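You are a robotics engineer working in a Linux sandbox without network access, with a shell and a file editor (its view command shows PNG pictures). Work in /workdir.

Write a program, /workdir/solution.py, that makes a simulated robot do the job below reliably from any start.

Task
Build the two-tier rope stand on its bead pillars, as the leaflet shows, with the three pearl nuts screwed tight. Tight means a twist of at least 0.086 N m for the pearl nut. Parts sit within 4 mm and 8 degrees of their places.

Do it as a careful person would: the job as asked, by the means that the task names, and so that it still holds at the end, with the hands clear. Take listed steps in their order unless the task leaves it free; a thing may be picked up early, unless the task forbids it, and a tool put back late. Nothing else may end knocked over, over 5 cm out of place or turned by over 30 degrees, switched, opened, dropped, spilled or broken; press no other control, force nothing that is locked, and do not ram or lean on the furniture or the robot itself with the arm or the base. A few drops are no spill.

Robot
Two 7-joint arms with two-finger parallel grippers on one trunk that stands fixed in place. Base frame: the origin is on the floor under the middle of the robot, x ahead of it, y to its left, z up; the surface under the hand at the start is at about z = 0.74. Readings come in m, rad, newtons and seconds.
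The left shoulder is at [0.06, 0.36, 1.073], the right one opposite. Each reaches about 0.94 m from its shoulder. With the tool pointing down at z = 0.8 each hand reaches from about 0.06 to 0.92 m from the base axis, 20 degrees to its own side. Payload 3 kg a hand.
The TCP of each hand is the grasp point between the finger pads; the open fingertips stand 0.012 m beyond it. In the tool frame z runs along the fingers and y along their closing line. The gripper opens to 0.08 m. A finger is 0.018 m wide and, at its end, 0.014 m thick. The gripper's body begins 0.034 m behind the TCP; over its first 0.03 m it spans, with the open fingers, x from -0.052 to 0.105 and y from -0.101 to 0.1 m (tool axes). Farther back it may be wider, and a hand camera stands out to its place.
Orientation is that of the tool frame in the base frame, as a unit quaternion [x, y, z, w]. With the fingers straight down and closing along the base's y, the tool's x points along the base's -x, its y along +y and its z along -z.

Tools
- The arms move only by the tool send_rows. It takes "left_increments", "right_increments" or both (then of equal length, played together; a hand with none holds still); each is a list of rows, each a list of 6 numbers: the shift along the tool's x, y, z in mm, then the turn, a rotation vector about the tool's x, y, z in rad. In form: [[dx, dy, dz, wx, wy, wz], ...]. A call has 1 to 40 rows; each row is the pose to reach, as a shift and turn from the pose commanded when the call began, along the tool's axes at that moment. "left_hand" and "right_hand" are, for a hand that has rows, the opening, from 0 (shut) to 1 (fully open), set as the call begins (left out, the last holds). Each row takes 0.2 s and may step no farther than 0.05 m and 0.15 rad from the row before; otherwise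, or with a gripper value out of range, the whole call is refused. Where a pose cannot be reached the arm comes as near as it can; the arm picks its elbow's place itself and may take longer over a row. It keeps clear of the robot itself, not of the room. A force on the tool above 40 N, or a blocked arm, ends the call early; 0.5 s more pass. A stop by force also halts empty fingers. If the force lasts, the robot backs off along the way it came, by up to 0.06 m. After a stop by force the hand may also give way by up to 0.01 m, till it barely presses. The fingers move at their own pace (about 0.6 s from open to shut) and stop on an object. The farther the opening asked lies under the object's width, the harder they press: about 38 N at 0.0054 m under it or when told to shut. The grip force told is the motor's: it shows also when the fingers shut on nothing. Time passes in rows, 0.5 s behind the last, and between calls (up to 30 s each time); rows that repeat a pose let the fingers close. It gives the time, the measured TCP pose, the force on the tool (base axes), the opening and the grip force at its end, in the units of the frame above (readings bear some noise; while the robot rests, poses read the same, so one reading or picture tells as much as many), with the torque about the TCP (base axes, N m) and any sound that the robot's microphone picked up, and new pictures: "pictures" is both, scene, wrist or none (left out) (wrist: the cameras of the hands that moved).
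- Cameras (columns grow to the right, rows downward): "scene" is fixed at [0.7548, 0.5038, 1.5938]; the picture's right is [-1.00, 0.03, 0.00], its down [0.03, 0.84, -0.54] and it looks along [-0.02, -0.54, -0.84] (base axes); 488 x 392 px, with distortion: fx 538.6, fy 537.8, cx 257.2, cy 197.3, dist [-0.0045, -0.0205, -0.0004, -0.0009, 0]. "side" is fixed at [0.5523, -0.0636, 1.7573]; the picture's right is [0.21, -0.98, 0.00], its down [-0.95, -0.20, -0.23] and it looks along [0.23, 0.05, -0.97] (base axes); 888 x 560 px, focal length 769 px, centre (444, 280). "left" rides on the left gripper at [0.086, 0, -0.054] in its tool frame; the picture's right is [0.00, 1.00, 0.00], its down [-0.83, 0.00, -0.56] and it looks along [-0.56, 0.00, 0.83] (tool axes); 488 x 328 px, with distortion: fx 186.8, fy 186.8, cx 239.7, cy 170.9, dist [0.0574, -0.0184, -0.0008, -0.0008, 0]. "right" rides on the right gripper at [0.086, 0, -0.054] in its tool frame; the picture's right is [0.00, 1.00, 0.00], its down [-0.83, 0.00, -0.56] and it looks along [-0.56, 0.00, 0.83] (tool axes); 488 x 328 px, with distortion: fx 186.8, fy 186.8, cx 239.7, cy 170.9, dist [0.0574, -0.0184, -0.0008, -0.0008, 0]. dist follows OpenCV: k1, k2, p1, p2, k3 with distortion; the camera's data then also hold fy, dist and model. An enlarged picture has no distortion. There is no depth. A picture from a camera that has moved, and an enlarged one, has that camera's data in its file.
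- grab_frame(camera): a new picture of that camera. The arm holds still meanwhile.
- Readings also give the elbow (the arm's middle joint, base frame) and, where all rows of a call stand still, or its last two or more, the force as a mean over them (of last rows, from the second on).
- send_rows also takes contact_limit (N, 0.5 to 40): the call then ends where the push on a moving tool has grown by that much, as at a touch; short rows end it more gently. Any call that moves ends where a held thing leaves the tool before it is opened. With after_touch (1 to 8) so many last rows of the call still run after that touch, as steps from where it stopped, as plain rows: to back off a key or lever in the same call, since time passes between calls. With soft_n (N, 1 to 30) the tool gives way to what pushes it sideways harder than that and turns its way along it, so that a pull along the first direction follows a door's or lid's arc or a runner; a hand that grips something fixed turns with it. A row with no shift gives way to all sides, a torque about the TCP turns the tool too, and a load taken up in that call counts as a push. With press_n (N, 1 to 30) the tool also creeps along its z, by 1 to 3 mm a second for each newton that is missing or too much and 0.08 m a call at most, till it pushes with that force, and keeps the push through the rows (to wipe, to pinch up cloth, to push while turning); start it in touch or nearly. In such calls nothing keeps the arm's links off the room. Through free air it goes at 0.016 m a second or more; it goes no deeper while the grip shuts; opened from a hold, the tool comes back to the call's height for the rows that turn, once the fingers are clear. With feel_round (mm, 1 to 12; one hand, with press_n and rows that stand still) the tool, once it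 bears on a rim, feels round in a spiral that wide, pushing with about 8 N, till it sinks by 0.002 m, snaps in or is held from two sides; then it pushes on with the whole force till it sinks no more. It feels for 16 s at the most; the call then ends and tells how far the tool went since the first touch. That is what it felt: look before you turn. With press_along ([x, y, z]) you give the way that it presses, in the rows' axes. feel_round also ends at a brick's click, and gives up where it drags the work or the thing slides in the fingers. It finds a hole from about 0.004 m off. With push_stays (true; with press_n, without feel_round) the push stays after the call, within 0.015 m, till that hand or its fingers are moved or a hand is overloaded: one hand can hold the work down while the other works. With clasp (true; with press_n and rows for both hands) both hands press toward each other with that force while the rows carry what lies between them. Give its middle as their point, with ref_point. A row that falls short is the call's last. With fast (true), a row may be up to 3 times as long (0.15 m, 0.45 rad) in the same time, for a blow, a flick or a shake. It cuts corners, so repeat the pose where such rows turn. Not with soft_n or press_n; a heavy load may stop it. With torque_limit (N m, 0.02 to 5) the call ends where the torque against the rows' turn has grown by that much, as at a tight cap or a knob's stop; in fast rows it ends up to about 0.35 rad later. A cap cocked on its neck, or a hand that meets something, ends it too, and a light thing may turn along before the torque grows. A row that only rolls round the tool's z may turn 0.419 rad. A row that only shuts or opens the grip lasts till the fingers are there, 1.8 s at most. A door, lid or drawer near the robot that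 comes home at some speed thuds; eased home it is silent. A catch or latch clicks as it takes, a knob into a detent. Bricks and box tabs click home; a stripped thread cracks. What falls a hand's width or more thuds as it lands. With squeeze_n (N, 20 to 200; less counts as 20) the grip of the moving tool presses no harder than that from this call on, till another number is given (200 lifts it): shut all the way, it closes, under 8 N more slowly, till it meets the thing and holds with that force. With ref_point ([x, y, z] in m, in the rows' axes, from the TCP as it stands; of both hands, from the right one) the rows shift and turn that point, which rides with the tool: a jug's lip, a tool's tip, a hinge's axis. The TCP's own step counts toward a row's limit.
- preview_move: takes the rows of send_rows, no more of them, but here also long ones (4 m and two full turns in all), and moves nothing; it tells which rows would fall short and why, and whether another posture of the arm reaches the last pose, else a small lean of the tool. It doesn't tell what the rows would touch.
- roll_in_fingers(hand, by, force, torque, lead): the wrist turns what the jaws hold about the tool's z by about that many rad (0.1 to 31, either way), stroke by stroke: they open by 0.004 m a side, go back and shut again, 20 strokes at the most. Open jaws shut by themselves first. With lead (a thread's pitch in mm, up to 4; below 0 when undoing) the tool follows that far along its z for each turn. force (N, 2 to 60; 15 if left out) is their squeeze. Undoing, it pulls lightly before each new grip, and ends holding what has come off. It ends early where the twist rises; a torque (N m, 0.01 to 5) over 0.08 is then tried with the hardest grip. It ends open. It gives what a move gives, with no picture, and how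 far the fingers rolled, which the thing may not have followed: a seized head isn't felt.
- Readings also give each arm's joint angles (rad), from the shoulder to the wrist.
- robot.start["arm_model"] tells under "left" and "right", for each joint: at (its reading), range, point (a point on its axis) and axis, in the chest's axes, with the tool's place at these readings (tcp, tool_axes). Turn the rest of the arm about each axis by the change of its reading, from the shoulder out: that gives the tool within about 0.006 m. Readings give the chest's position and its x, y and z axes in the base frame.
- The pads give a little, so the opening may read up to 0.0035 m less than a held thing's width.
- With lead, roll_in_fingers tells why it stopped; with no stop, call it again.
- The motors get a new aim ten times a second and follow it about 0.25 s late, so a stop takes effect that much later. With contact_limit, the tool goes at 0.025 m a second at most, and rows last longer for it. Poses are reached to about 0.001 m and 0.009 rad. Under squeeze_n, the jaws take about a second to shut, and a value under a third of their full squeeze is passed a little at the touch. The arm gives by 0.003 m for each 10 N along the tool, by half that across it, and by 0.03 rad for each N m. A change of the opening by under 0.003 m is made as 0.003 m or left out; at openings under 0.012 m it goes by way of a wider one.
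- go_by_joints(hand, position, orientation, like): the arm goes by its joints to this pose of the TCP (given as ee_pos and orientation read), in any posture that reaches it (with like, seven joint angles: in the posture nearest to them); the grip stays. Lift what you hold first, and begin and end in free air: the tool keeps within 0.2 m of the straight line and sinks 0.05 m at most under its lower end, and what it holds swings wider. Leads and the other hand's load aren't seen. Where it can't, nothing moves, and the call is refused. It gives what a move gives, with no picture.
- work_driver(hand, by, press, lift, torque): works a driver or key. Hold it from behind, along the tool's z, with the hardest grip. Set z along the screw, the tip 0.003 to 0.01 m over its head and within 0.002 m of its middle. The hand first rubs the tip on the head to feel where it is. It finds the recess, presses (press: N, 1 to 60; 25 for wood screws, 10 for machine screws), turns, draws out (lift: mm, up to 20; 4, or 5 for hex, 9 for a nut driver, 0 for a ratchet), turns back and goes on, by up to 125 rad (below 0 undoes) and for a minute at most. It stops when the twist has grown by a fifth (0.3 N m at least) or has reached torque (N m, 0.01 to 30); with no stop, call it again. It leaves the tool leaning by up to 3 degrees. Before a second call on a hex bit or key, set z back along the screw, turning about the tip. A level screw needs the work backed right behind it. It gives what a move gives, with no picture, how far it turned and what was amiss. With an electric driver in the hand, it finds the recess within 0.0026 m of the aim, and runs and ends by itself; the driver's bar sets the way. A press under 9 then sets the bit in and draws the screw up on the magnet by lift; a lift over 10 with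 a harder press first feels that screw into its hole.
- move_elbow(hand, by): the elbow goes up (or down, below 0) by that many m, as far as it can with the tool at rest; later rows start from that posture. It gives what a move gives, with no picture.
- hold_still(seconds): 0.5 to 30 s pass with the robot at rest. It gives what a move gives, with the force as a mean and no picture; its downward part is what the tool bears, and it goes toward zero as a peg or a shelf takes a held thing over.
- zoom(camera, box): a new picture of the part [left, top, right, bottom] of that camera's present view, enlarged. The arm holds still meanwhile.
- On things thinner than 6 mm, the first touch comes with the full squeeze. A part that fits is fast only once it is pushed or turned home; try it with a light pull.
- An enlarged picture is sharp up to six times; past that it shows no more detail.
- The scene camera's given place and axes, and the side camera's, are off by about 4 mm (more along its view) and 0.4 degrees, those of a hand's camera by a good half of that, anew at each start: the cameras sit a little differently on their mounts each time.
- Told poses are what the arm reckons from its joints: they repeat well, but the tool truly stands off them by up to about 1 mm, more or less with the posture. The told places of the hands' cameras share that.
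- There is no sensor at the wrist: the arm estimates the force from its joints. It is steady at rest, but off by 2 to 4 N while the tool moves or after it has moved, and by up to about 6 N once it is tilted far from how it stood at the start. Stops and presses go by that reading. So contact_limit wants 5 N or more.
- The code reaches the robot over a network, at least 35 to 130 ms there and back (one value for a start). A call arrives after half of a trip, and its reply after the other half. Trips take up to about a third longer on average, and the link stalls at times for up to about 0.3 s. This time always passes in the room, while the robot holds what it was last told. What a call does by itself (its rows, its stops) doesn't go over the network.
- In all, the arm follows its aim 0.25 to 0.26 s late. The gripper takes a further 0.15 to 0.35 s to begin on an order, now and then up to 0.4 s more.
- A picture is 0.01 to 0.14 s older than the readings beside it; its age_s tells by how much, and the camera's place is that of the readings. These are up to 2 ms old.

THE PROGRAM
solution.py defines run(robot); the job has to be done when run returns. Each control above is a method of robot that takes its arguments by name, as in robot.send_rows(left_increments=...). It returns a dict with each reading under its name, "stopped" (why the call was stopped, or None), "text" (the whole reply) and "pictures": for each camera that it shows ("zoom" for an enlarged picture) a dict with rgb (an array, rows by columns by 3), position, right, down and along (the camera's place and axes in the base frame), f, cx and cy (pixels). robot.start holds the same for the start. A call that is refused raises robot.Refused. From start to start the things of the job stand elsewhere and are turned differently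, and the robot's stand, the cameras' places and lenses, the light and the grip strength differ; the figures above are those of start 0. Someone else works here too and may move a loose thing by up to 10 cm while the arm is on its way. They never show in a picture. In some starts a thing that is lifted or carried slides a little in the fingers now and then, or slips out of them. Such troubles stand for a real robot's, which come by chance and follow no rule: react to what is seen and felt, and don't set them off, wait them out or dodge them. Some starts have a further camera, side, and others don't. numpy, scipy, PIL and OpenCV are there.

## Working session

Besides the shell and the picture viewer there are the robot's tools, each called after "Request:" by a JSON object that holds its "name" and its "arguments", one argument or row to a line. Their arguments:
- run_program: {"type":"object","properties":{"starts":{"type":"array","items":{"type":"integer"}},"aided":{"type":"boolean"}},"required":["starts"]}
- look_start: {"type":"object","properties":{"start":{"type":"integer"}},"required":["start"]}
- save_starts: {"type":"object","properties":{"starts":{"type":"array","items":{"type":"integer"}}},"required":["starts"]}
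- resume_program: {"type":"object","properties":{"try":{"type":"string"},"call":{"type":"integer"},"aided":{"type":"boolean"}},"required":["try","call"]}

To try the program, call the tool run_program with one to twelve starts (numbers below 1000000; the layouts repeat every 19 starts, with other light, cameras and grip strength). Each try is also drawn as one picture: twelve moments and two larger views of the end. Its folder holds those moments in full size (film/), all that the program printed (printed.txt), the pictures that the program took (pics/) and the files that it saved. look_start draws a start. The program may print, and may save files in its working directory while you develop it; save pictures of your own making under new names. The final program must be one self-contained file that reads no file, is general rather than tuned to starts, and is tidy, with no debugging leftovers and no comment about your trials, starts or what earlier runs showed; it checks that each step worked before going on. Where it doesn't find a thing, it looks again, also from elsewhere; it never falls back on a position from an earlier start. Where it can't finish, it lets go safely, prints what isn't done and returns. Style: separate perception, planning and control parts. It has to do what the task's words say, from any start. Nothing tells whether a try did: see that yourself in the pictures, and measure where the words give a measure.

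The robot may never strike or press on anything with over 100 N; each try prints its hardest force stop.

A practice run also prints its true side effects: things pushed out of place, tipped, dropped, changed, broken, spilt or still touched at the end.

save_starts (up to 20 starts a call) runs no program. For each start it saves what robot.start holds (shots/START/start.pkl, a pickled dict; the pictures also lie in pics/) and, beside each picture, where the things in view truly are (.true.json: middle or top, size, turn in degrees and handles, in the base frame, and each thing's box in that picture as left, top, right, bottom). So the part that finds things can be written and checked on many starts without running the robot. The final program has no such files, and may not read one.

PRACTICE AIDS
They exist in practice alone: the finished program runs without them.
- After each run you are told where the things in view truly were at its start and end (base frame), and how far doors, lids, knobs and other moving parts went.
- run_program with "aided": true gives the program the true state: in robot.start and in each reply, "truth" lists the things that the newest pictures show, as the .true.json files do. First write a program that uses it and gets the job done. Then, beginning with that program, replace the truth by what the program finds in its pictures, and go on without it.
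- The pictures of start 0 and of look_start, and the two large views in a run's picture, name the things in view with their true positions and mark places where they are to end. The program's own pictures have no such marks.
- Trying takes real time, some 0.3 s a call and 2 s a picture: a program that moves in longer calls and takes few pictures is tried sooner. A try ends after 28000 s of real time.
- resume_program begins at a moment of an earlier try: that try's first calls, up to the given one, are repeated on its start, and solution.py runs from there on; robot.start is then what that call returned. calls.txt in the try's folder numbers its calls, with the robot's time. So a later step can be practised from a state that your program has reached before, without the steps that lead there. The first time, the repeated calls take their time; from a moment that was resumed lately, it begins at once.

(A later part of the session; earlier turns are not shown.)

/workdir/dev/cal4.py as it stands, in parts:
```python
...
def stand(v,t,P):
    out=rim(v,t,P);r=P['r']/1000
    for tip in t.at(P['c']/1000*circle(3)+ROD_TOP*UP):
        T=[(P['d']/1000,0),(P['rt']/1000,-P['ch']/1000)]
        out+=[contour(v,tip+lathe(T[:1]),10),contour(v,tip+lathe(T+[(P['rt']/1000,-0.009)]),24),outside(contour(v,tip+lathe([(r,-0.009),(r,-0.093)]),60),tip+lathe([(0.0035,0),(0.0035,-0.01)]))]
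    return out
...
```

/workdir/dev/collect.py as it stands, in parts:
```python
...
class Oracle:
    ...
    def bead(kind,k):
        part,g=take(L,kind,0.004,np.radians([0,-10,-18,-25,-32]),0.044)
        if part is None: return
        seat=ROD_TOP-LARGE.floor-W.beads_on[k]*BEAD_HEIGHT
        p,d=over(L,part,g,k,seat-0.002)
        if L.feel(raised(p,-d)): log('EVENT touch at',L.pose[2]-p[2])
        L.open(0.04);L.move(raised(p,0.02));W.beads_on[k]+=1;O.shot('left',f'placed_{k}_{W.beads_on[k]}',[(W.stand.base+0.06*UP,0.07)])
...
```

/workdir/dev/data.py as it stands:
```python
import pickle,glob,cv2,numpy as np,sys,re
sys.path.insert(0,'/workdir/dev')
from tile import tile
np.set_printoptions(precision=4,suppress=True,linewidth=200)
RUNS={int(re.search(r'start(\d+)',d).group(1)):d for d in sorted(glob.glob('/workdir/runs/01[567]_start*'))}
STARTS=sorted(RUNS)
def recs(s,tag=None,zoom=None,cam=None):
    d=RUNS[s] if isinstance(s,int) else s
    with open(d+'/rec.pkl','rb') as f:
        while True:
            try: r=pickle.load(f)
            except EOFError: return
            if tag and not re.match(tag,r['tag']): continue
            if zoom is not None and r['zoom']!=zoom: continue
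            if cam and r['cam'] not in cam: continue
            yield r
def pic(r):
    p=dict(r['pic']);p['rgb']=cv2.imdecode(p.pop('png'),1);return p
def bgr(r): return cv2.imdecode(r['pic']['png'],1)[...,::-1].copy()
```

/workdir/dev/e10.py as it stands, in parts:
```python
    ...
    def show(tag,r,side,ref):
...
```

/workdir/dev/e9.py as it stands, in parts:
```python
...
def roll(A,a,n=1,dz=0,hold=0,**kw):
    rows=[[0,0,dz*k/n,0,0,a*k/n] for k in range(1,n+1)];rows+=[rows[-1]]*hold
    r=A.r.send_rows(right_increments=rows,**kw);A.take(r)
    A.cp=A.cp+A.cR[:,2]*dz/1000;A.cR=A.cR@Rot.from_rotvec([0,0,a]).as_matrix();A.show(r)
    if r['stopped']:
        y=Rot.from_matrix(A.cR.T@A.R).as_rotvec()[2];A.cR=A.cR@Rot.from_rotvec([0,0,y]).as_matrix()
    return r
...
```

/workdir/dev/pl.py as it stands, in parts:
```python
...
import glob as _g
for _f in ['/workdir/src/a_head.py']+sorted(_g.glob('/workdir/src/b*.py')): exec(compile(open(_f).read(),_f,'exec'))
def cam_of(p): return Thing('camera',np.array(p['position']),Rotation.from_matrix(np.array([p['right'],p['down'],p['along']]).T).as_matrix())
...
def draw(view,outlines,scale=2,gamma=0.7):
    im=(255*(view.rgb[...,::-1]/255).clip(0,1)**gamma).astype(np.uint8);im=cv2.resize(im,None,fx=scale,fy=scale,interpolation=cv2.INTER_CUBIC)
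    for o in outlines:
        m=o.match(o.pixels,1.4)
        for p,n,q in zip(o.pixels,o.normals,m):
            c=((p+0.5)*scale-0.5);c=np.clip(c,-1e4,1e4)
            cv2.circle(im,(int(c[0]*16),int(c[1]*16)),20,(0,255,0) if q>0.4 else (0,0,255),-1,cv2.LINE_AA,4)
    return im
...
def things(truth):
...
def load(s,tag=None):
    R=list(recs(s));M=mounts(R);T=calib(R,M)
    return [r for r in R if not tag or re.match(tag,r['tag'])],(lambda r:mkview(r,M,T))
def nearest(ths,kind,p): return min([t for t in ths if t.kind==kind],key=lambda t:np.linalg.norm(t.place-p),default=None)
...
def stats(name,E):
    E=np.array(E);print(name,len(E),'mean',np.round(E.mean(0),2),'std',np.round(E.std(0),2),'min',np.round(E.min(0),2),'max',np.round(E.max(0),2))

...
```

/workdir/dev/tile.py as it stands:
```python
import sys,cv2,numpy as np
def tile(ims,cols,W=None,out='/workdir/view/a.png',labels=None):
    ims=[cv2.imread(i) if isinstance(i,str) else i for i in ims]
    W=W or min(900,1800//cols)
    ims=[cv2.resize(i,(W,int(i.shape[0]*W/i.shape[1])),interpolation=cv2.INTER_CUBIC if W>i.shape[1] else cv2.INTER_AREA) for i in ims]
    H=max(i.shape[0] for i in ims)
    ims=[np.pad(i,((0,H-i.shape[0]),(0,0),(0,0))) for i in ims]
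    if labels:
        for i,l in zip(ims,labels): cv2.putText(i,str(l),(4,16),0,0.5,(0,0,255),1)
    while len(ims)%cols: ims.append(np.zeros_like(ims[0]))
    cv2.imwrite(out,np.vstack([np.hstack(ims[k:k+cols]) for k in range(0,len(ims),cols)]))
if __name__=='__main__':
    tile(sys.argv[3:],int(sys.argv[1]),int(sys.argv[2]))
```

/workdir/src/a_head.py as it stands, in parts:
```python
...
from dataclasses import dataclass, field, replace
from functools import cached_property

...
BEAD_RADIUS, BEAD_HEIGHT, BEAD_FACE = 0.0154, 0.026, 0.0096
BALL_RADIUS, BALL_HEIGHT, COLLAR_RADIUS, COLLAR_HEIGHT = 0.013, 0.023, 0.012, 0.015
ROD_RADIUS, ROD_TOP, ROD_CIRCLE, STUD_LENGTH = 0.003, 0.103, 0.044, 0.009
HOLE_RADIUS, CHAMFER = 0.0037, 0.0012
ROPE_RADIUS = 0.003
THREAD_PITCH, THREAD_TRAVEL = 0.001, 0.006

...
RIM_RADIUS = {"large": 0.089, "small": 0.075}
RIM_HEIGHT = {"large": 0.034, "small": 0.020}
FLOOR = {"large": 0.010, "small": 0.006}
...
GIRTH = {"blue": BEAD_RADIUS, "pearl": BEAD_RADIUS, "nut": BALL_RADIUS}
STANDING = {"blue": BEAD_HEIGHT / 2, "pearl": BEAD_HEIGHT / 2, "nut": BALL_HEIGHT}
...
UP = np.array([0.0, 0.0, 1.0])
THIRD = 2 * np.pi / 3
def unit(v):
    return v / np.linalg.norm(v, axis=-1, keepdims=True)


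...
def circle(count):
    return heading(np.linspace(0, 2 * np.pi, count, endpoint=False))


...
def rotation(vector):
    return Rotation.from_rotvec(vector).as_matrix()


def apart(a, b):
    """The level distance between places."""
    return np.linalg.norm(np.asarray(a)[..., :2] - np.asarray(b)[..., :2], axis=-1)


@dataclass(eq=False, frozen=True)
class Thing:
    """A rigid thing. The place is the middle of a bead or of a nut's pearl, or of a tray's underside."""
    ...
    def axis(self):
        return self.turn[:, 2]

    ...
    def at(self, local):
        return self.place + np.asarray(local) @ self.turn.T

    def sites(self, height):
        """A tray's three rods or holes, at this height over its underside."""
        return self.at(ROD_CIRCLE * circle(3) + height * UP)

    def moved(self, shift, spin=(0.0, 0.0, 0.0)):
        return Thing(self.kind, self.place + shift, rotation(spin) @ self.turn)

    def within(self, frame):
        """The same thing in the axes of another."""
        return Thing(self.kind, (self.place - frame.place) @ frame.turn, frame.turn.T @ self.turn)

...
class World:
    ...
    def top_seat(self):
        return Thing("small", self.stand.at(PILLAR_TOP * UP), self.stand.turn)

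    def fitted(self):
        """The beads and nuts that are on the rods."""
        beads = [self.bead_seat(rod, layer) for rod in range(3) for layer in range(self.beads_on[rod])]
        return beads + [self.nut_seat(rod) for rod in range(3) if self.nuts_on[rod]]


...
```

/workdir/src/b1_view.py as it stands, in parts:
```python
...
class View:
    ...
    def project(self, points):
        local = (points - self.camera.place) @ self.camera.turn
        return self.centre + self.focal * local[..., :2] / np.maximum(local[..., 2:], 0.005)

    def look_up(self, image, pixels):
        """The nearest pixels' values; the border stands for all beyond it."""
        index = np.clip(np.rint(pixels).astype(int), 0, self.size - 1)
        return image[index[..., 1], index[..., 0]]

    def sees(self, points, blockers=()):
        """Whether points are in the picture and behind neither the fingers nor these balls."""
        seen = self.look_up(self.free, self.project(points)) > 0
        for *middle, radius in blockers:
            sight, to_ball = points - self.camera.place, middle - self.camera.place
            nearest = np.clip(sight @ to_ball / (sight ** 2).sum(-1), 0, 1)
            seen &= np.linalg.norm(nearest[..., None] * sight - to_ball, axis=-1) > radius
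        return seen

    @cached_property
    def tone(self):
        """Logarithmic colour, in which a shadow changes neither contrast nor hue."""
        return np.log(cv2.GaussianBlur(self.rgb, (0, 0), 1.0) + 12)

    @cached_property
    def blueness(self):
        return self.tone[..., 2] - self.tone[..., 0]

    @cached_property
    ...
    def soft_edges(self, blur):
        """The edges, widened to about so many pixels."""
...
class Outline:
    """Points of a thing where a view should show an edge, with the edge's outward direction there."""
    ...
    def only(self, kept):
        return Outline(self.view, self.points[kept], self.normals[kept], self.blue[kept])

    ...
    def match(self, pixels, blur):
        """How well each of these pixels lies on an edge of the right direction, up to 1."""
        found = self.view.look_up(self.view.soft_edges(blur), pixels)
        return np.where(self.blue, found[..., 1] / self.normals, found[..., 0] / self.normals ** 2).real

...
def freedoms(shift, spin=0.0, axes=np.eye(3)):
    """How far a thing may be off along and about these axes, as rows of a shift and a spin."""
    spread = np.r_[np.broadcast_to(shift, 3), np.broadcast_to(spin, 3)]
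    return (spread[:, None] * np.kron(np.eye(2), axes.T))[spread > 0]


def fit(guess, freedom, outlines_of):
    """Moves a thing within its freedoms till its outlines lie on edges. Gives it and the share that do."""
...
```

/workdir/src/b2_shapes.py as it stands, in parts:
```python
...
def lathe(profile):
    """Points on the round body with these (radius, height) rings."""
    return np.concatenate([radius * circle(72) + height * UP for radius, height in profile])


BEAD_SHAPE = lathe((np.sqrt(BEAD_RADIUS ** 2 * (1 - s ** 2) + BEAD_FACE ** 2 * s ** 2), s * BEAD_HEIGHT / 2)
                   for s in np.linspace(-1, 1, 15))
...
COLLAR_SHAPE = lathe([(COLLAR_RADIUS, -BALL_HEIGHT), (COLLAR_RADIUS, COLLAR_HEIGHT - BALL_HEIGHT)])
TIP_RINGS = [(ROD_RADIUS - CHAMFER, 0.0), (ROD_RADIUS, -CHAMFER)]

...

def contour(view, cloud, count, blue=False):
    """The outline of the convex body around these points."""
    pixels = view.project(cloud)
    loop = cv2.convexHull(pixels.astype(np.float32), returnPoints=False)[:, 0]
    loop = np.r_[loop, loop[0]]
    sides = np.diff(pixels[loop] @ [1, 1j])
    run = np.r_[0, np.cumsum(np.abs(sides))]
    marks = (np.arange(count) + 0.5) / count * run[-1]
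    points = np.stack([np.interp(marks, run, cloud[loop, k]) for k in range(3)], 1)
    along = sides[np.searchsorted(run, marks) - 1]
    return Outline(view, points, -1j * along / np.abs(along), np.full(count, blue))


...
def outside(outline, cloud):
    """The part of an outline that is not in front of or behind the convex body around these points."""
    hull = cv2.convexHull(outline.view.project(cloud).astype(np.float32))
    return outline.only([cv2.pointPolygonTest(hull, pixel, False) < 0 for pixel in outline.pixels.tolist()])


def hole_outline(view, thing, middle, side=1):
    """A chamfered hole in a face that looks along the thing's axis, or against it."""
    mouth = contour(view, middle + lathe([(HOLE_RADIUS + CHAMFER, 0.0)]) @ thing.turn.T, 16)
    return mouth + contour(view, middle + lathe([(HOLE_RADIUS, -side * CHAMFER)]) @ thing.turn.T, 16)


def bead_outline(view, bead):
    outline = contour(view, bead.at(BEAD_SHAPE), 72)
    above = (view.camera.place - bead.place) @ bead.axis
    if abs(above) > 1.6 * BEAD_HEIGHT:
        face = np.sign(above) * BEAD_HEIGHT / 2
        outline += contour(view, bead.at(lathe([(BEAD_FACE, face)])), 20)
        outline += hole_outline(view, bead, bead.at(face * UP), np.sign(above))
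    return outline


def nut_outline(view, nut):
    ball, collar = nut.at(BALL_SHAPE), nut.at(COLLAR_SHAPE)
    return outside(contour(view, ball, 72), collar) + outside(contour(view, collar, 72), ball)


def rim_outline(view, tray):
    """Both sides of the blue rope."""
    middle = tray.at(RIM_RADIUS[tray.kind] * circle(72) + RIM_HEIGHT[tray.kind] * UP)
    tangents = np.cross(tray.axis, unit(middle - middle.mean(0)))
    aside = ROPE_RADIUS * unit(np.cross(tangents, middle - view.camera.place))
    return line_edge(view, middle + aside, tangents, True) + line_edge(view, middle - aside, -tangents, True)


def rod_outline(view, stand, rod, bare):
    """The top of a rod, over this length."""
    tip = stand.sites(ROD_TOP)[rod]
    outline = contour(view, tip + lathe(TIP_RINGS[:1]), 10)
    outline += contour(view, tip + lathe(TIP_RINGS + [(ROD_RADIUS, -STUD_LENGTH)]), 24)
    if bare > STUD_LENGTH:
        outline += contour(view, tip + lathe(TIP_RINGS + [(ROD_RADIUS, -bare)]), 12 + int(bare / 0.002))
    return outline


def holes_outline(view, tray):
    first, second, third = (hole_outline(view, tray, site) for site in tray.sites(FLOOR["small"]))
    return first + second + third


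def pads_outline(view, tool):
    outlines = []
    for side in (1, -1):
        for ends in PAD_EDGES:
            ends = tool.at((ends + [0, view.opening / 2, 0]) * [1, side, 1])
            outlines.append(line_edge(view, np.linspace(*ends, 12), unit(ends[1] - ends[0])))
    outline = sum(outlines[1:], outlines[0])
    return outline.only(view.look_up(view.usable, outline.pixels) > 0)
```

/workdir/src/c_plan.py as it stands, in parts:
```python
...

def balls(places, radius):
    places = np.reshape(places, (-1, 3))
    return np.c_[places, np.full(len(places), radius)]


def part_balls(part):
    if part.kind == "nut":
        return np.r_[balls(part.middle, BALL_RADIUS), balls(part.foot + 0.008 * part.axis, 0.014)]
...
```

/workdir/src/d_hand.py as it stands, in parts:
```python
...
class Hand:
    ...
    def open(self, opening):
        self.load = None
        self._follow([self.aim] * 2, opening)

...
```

View /workdir/view/a.png

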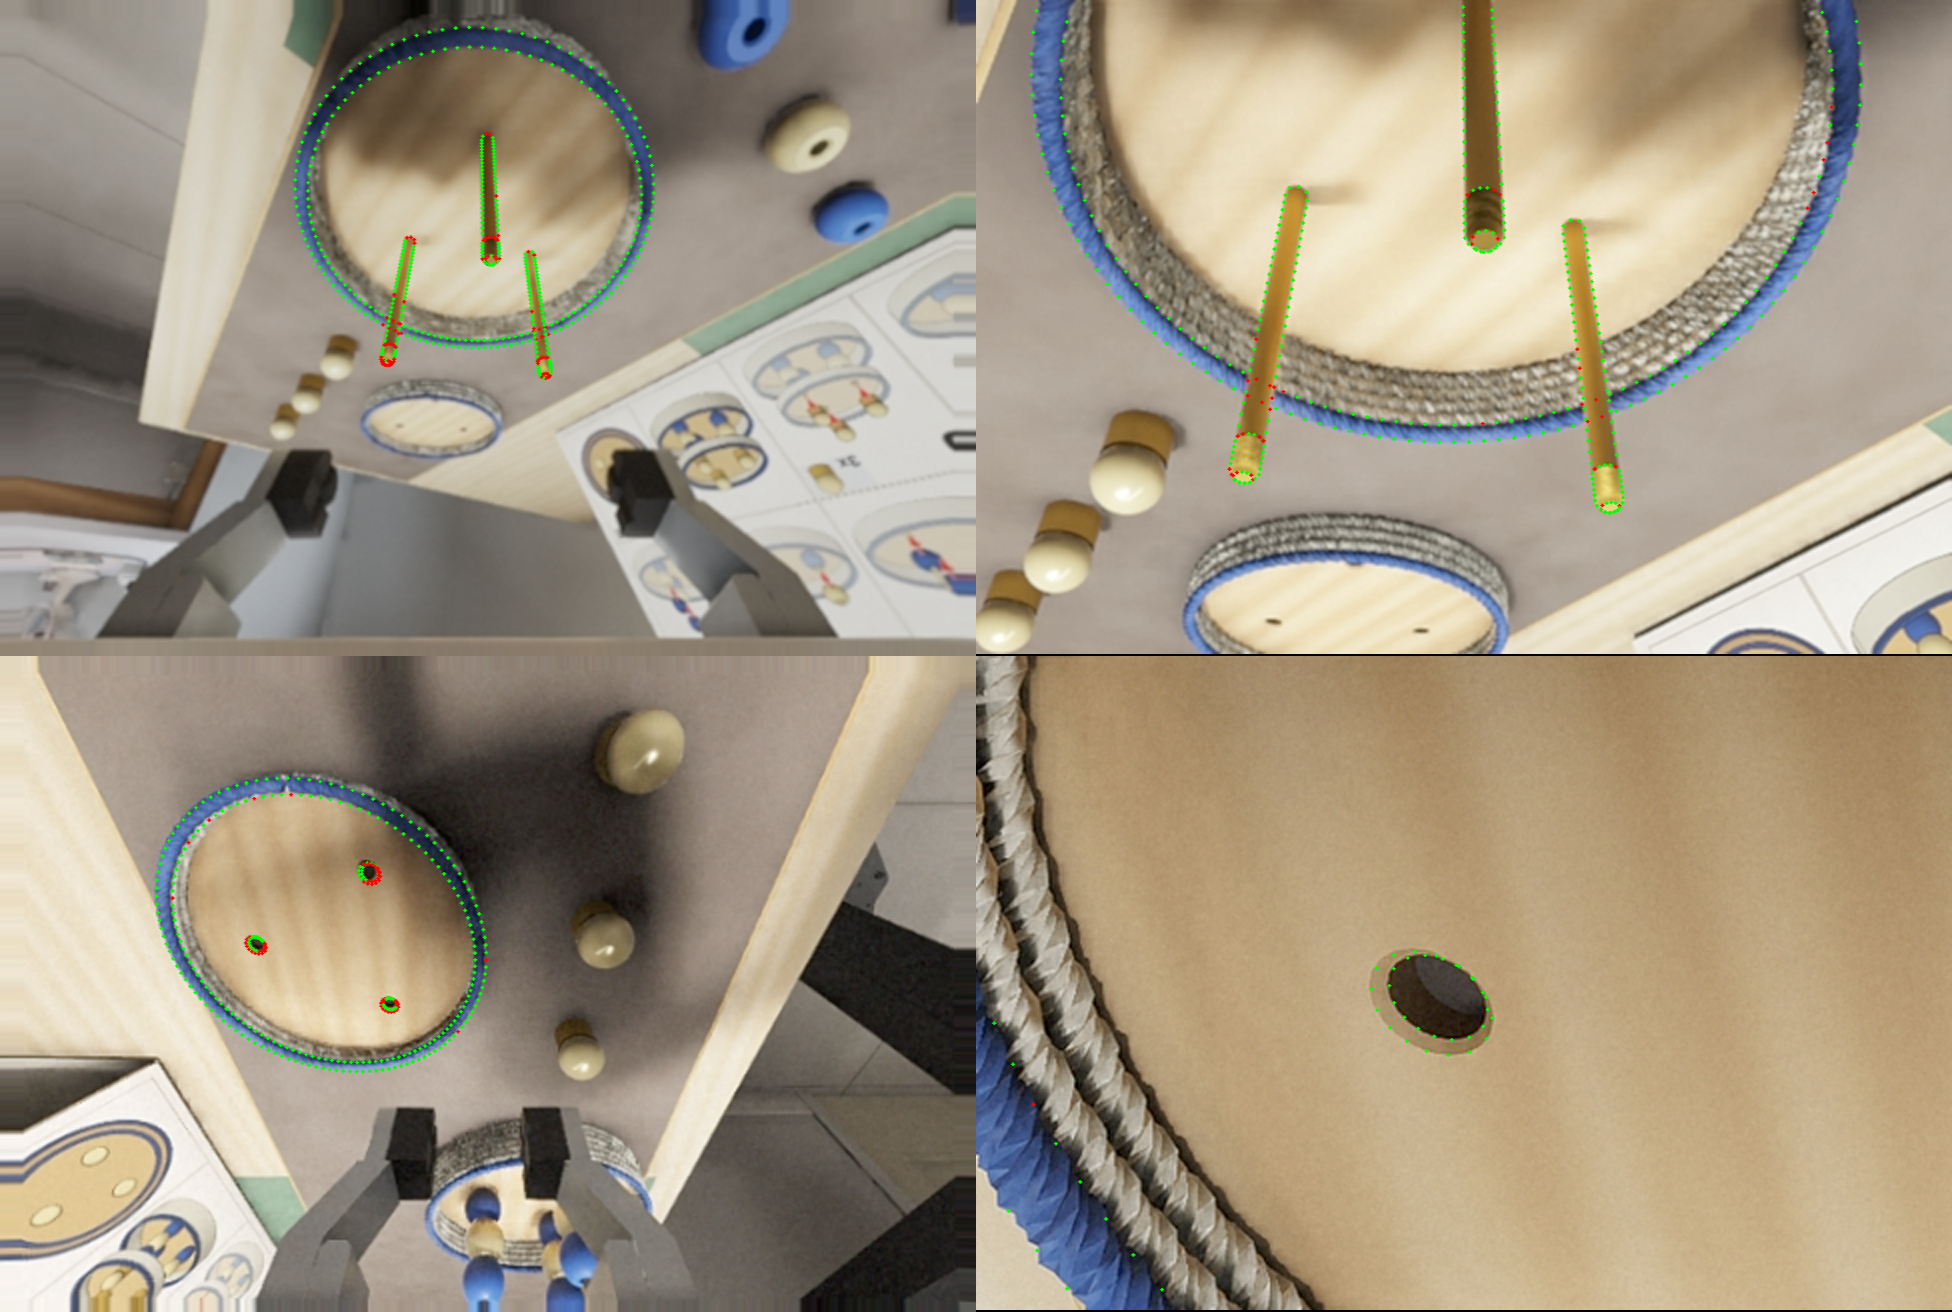

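```bash
cd /workdir && python3 - <<'E'
import sys;sys.path.insert(0,'dev')
from data import *
ims=[];lab=[]
R=list(recs(2))
for tag,i in (('held_top',0),('near_top',0),('near_top',2),('seated_top',0),('pillars',0),('studs',0),('held_nut_0',0),('held_nut_1',0),('held_blue_0',3),('held_blue_2',3),('placed_1_2',0),('placed_2_3',0)):
    rr=[r for r in R if r['tag']==tag];ims.append(bgr(rr[i]));lab.append(tag)
tile(ims,4,488,labels=lab)
E
```

```text
(no output)
```

View /workdir/view/a.png

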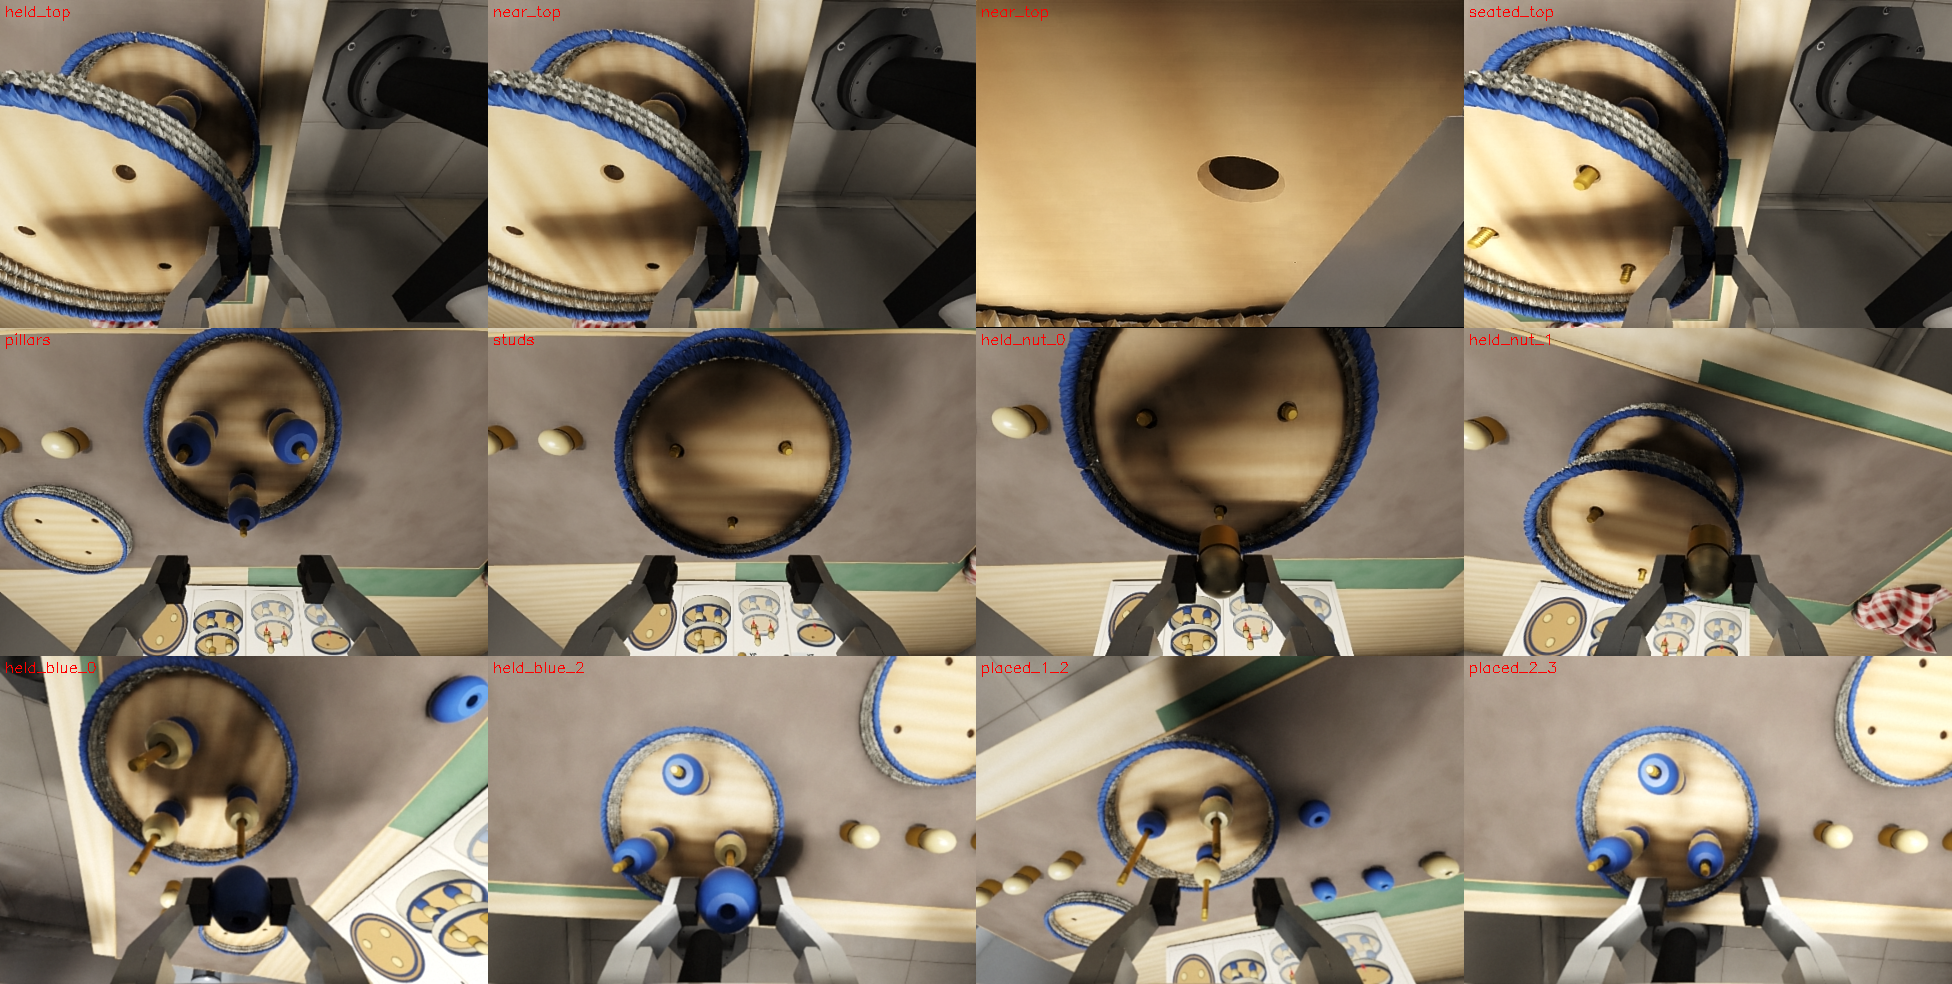

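```bash
cd /workdir && grep -h 'take nut\|thud\|stopped' runs/017_start17/log.txt | cut -c1-200 | head -5; python3 - <<'E'
exec(open('dev/pl.py').read())
for r in recs(17,'hover_nut|studs',False): print(r['tag'],[t['centre'] for t in r['truth'] if t['name']=='pearl nut'])
import json
for s in (0,1,3,5,12,16):
    for f in _g.glob(f'shots/{s}/**/*.true.json',recursive=True):
        L=[t for t in json.load(open(f))['things'] if t['name']=='leaflet']
        if L: print(s,{k:v for k,v in L[0].items() if k!='box'});break
E
python3 - <<'E'
s=open('/workdir/src/a_head.py').read()
s=s.replace("ROD_RADIUS, ROD_TOP, ROD_CIRCLE, STUD_LENGTH = 0.003, 0.103, 0.044, 0.009\nHOLE_RADIUS, CHAMFER = 0.0037, 0.0012\nROPE_RADIUS = 0.003\n","ROD_RADIUS, ROD_TOP, ROD_CIRCLE, STUD_LENGTH = 0.00295, 0.1035, 0.044, 0.009\nROPE_RADIUS = 0.0028\n")
s=s.replace('{"large": 0.034, "small": 0.020}','{"large": 0.0346, "small": 0.0198}')
open('/workdir/src/a_head.py','w').write(s)
s=open('/workdir/src/b2_shapes.py').read()
s=s.replace("TIP_RINGS = [(ROD_RADIUS - CHAMFER, 0.0), (ROD_RADIUS, -CHAMFER)]","TIP_RINGS = [(0.002, 0.0), (ROD_RADIUS, -0.0016)]\nBEAD_HOLE_RINGS = [(0.0049, BEAD_HEIGHT / 2), (0.0037, BEAD_HEIGHT / 2 - 0.0012)]\nTRAY_HOLE_RINGS = [(0.00505, 0.0), (0.0041, -0.0011)]")
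a=s.index("def hole_outline");b=s.index("def nut_outline")
s=s[:a]+'''def bead_outline(view, bead):
    """The bead's contour and, if one is turned to the camera, a face with its hole."""
    outline = contour(view, bead.at(BEAD_SHAPE), 72)
    facing = unit(view.camera.place - bead.place) @ bead.axis
    if abs(facing) > 0.35:
        for ring in [(BEAD_FACE, BEAD_HEIGHT / 2)] + BEAD_HOLE_RINGS:
            outline += contour(view, bead.at(np.sign(facing) * lathe([ring])), 16)
    return outline


'''+s[b:]
a=s.index("def rod_outline");b=s.index("def pads_outline")
s=s[:a]+'''def rod_outline(view, stand, rod, bare):
    """The top of a rod, over this length."""
    tip = stand.sites(ROD_TOP)[rod]
    stud = tip + lathe(TIP_RINGS + [(ROD_RADIUS, -STUD_LENGTH)])
    outline = contour(view, tip + lathe(TIP_RINGS[:1]), 10) + contour(view, stud, 24)
    if bare > STUD_LENGTH:
        shaft = tip + lathe([(ROD_RADIUS, -STUD_LENGTH), (ROD_RADIUS, -bare)])
        outline += outside(contour(view, shaft, 8 + int(bare / 0.002)), stud)
    return outline


def holes_outline(view, tray):
    return joined(contour(view, site + lathe([ring]) @ tray.turn.T, 16)
                  for site in tray.sites(FLOOR["small"]) for ring in TRAY_HOLE_RINGS)


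'''+s[b:]
s=s.replace("    outline = sum(outlines[1:], outlines[0])\n","    outline = joined(outlines)\n")
s=s.replace("def contour(view, cloud, count, blue=False):","def joined(outlines):\n    return reduce(Outline.__add__, outlines)\n\n\ndef contour(view, cloud, count):").replace("-1j * along / np.abs(along), np.full(count, blue))","-1j * along / np.abs(along), np.zeros(count, bool))")
open('/workdir/src/b2_shapes.py','w').write(s)
s=open('/workdir/src/a_head.py').read().replace("import cached_property","import cached_property, reduce");open('/workdir/src/a_head.py','w').write(s)
s=open('/workdir/src/b1_view.py').read()
s=s.replace('''    @cached_property
    def pixels(self):''','''    def visible(self, blockers=()):
        return self.only(self.view.sees(self.points, blockers))

    @cached_property
    def pixels(self):''')
s=s.replace('''    def look_up(self''','''    def on_level(self, pixels, level):
        """Where the rays through these pixels meet a level; far off if they don't."""
        rays = np.c_[(pixels - self.centre) / self.focal, np.ones(len(pixels))] @ self.camera.turn.T
        return self.camera.place + rays * (level - self.camera.place[2]) / np.minimum(rays[:, 2:], -1e-3)

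    def look_up(self''')
open('/workdir/src/b1_view.py','w').write(s)
E
cat > /workdir/src/b3_find.py <<'E'

# ======================================================================================
# Perception: finding and measuring the parts
# ======================================================================================

BLUE = 0.25  # log(blue / red) above which a colour counts as blue
SIGHT = 0.42  # beyond this distance a hand's camera shows too little of a bead


def locate_camera(views):
    """The camera's true place in the tool frame, from close views of both fingertips, and the fit's share."""
    tool = views[0].tool
    tool, share = fit(tool, freedoms(0.003, 0.004), lambda t: [pads_outline(view, t) for view in views])
    return views[0].camera.within(tool), share


def is_blue(view, place):
    inside = place + 0.008 * circle(12) @ view.camera.turn.T
    return np.median(view.look_up(view.blueness, view.project(inside))) > BLUE


def round_spots(view, level, blockers=()):
    """Places over this level where something of a bead's size and roundness shows, the clearest first."""
    pixels = np.mgrid[4:view.size[0] - 4:1.5, 4:view.size[1] - 4:1.5].reshape(2, -1).T
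    places = view.on_level(pixels, level + BEAD_RADIUS)
    places = places[np.linalg.norm(places - view.camera.place, axis=1) < SIGHT]
    places = places[view.sees(places, blockers)]
    sight = unit(places - view.camera.place)
    aside = unit(np.cross(sight, view.camera.turn[:, 1]))
    around = circle(20)[:, :2] @ np.stack([aside, np.cross(sight, aside)], 1)
    merit = np.zeros(len(places))
    for radius in (BEAD_RADIUS, BALL_RADIUS + 0.0005):
        ring = view.project(places[:, None] + radius * around)
        along = (np.roll(ring, 1, 1) - np.roll(ring, -1, 1)) @ [1, 1j]
        found = view.look_up(view.soft_edges(1.4)[..., 0] * view.free, ring)
        merit = np.maximum(merit, -(found * np.abs(along) ** 2 / along ** 2).real.mean(1))
    spots = []
    while merit.max(initial=0) > 0.3:
        spots.append(places[merit.argmax()])
        merit[apart(places, spots[-1]) < 0.02] = 0
    return spots


def part_outline(view, part):
    return nut_outline(view, part) if part.kind == "nut" else bead_outline(view, part)


def fit_part(view, guess, freedom, blockers=()):
    return fit(guess, freedom, lambda part: [part_outline(view, part).visible(blockers)])


def recognise(view, spot, blockers=()):
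    """The bead or nut, standing or lying, that a close view shows near this spot, or None."""
    sight = unit(spot - view.camera.place)
    slide = np.r_[sight, 0, 0, 0] * 0.008
    kinds = ["blue"] if is_blue(view, spot) else ["pearl", "nut"]

    def best_of(guesses, spin):
        fits = [fit_part(view, guess, np.r_[freedoms(0.0025, spin, guess.turn), [slide]], blockers)
                for guess in guesses]
        return max(fits, key=lambda found: found[1])

    standing = [Thing(kind, spot + sight / sight[2] * (STANDING[kind] - BEAD_RADIUS)) for kind in kinds]
    part, share = best_of(standing, 0.0)
    if share < 0.7:
        lying = [Thing(kind, spot, rotation(np.pi / 2 * way)) for kind in kinds
                 for way in circle(12)[:12 if kind == "nut" else 6]]
        other, other_share = best_of(lying, (0.25, 0.25, 0.0))
        if other_share > share + 0.05:
            part, share = other, other_share
    if part.kind != "nut" and part.axis[2] < 0:
        part = part.moved(0.0, np.pi * part.turn[:, 0])
    return part if share > 0.45 else None


def rim_spot(view, kind, level, blockers=()):
    """The likeliest place for a level tray with its underside on this level."""
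    step, cells = 0.002, np.arange(-200, 201)
    grid = np.dstack(np.meshgrid(cells, cells, [0.0], indexing="ij")) * step
    grid += np.r_[view.camera.place[:2], level + RIM_HEIGHT[kind]]
    blue = (view.look_up(view.blueness, view.project(grid)) > BLUE) & view.sees(grid, blockers)
    off = np.abs(np.hypot(*np.mgrid[-55:56, -55:56]) * step - RIM_RADIUS[kind])
    on, beside = off < 0.004, (off > 0.008) & (off < 0.014)
    votes = cv2.filter2D(blue.astype(np.float32), -1, on / on.sum() - beside / beside.sum())
    return grid.reshape(-1, 3)[votes.argmax()] - RIM_HEIGHT[kind] * UP


def fit_rim(views, guess, freedom, blockers=()):
    """Like `fit`, but the share is 0 unless a good part of the rim is in view."""
    tray, share = fit(guess, freedom, lambda t: [rim_outline(view, t).visible(blockers) for view in views])
    shown = max(len(rim_outline(view, tray).visible(blockers).points) for view in views)
    return tray, share * (shown >= 50)


def best_yaw(view, tray, outline_of):
    """The tray, turned about its axis to where its rods or holes fit best."""
    def merit(turned):
        outline = outline_of(turned)
        return outline.match(outline.pixels, 1.4).sum()
    return max((tray.moved(0.0, angle * tray.axis) for angle in np.arange(-THIRD / 2, THIRD / 2, 0.025)), key=merit)


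def rods_outline(view, stand, world, blockers=()):
    """What shows of the rods, given what is on them."""
    hidden = np.r_[balls([part.within(world.stand).on(stand).place for part in world.fitted()], BEAD_RADIUS),
                   np.reshape(blockers, (-1, 4))]
    bare = [STUD_LENGTH if world.top_on else ROD_TOP - FLOOR["large"] - n * BEAD_HEIGHT for n in world.beads_on]
    return joined(rod_outline(view, stand, rod, bare[rod]) for rod in range(3)).visible(hidden)


def fit_stand(views, guess, freedom, world, blockers=()):
    """The stand from its rods and from the uppermost rim, which only the first view is to show."""
    def outlines_of(stand):
        upper = world.top_seat().within(world.stand).on(stand) if world.top_on else stand
        rim = rim_outline(views[0], upper).visible(blockers)
        return [rim] + [rods_outline(view, stand, world, blockers) for view in views]
    return fit(guess, freedom, outlines_of)


def fit_top(views, guess, freedom, blockers=()):
    """The small tray from its holes and its rim, which only the first view is to show."""
    return fit(guess, freedom, lambda tray: [rim_outline(views[0], tray).visible(blockers)] + [
        holes_outline(view, tray).visible(blockers) for view in views[1:] or views])

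E
cd /workdir; python3 - <<'E'
s=open('/workdir/src/a_head.py').read()
s=s.replace('''@dataclass(eq=False, frozen=True)''','''def balls(places, radius):
    """Rows of x, y, z, radius."""
    places = np.reshape(places, (-1, 3))
    return np.c_[places, np.full(len(places), radius)]


@dataclass(eq=False, frozen=True)''')
open('/workdir/src/a_head.py','w').write(s)
E
cat > dev/t2.py <<'E'
exec(open('dev/pl.py').read())
import time
tp=fn=fp=0;E=[];ER={'large':[],'small':[]};bad=[];t0=time.time();n=0
for s in STARTS:
    R,V=load(s,'survey|hover_(pearl|nut)')
    for r in R:
        if r['zoom'] or not r['cam'] in('left','right'): continue
        v=V(r);n+=1;ths=things(r['truth']);parts=[t for t in ths if t.kind in GIRTH]
        on=[t for t in parts if t.place[2]>0.7725 or any(apart(t.place,x.place)<0.06 for x in ths if x.kind=='large')]
        bl=balls([t.place for t in on],0.02);spots=round_spots(v,0.749,bl);spots=[p for p in spots if p[0]<0.95];px=v.project(np.reshape(spots,(-1,3)));used=set();miss=[]
        for t in parts:
            if t in on: continue
            ring=t.place+0.017*circle(12)@v.camera.turn.T;vis=v.sees(ring,bl).all() and np.linalg.norm(t.place-v.camera.place)<0.33
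            q=v.on_level(v.project(t.place[None]),0.749+BEAD_RADIUS)[0];d=apart(np.reshape(spots,(-1,3)),q)
            if len(d) and d.min()<0.01: used.add(d.argmin());tp+=vis;E.append([d.min()*1000,is_blue(v,spots[d.argmin()])==(t.kind=='blue')])
            elif vis: fn+=1;miss.append(t.place)
        extra=[p for i,p in enumerate(spots) if i not in used];fp+=len(extra)
        if (miss or extra) and len(bad)<12 and n%2:
            im=draw(v,[],1)
            for P,c in((miss,(0,0,255)),(extra,(255,0,255))):
                for p in P: cv2.circle(im,tuple(v.project(p).astype(int).tolist()),18,c,1)
            bad.append(im)
        if r['tag']=='survey':
            for k in ER:
                th=nearest(ths,k,0)
                if th is None: continue
                t,q=fit_rim([v],Thing(k,rim_spot(v,k,0.74)),freedoms([0.006,0.006,0.01]))
                ER[k].append(np.r_[r['cam']=='left',(t.place-th.place)*1000,q])
print(n,time.time()-t0,'tp',tp,'fn',fn,'fp',fp);stats('spot',E)
for k in ER:
    e=np.array(ER[k]);stats(k+' left',e[e[:,0]==1]);stats(k+' right',e[e[:,0]==0])
tile(bad,4,488)
E
python3 dev/t2.py
```

```text
[421]   261 257.7 r [0.6165, -0.0295, 0.8573] w 0.0065 44.8 f [0.5, -1.4, 1.4] q [0.3, 0.6, 0.3, 1.8, -0.2, 0.7, -0.9] {'contact_limit': 6.0} stopped in row 5 (right hand): the force on the tool chang
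[435] take nut [ 0.672  -0.354   0.7725] [3.7098 0.    ]
[486] take nut [ 0.673  -0.279   0.7725] [10.6749  0.    ]
[545] take nut [ 0.673  -0.204   0.7725] [37.4249  0.    ]
studs [[0.673, -0.204, 0.767], [0.673, -0.279, 0.767], [0.672, -0.354, 0.767]]
hover_nut [[0.673, -0.204, 0.767], [0.673, -0.279, 0.767], [0.672, -0.354, 0.767]]
studs [[0.673, -0.204, 0.767], [0.673, -0.279, 0.767], [0.753, -0.377, 0.767]]
hover_nut [[0.673, -0.204, 0.767], [0.673, -0.279, 0.767], [0.753, -0.377, 0.767]]
studs [[0.673, -0.204, 0.767], [0.673, -0.277, 0.767], [0.753, -0.377, 0.767]]
hover_nut [[0.673, -0.204, 0.767], [0.673, -0.277, 0.767], [0.753, -0.377, 0.767]]
150 53.16778564453125 tp 482 fn 1 fp 1267
spot 627 mean [2.25 1.  ] std [1.8 0. ] min [0.12 1.  ] max [9.83 1.  ]
large left 19 mean [ 1.    0.15 -1.35  0.07  0.81] std [0.   0.57 0.64 0.69 0.02] min [ 1.   -0.65 -2.6  -1.11  0.76] max [1.   1.36 0.07 1.3  0.83]
large right 19 mean [ 0.   -0.25 -0.22 -0.1   0.83] std [0.   0.49 0.81 0.75 0.01] min [ 0.   -0.96 -1.67 -1.52  0.8 ] max [0.   0.78 1.47 1.18 0.86]
small left 19 mean [  1.     5.88 158.89  -8.67   0.15] std [ 0.   14.13 30.11  1.13  0.01] min [  1.    -4.74  31.5  -11.08   0.13] max [  1.    63.61 169.36  -6.64   0.17]
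small right 19 mean [ 0.    0.28 11.85 -1.24  0.8 ] std [ 0.    1.71 55.29  0.86  0.15] min [ 0.   -6.7  -2.24 -2.71  0.16] max [  0.     1.62 246.39   1.61   0.87]
```

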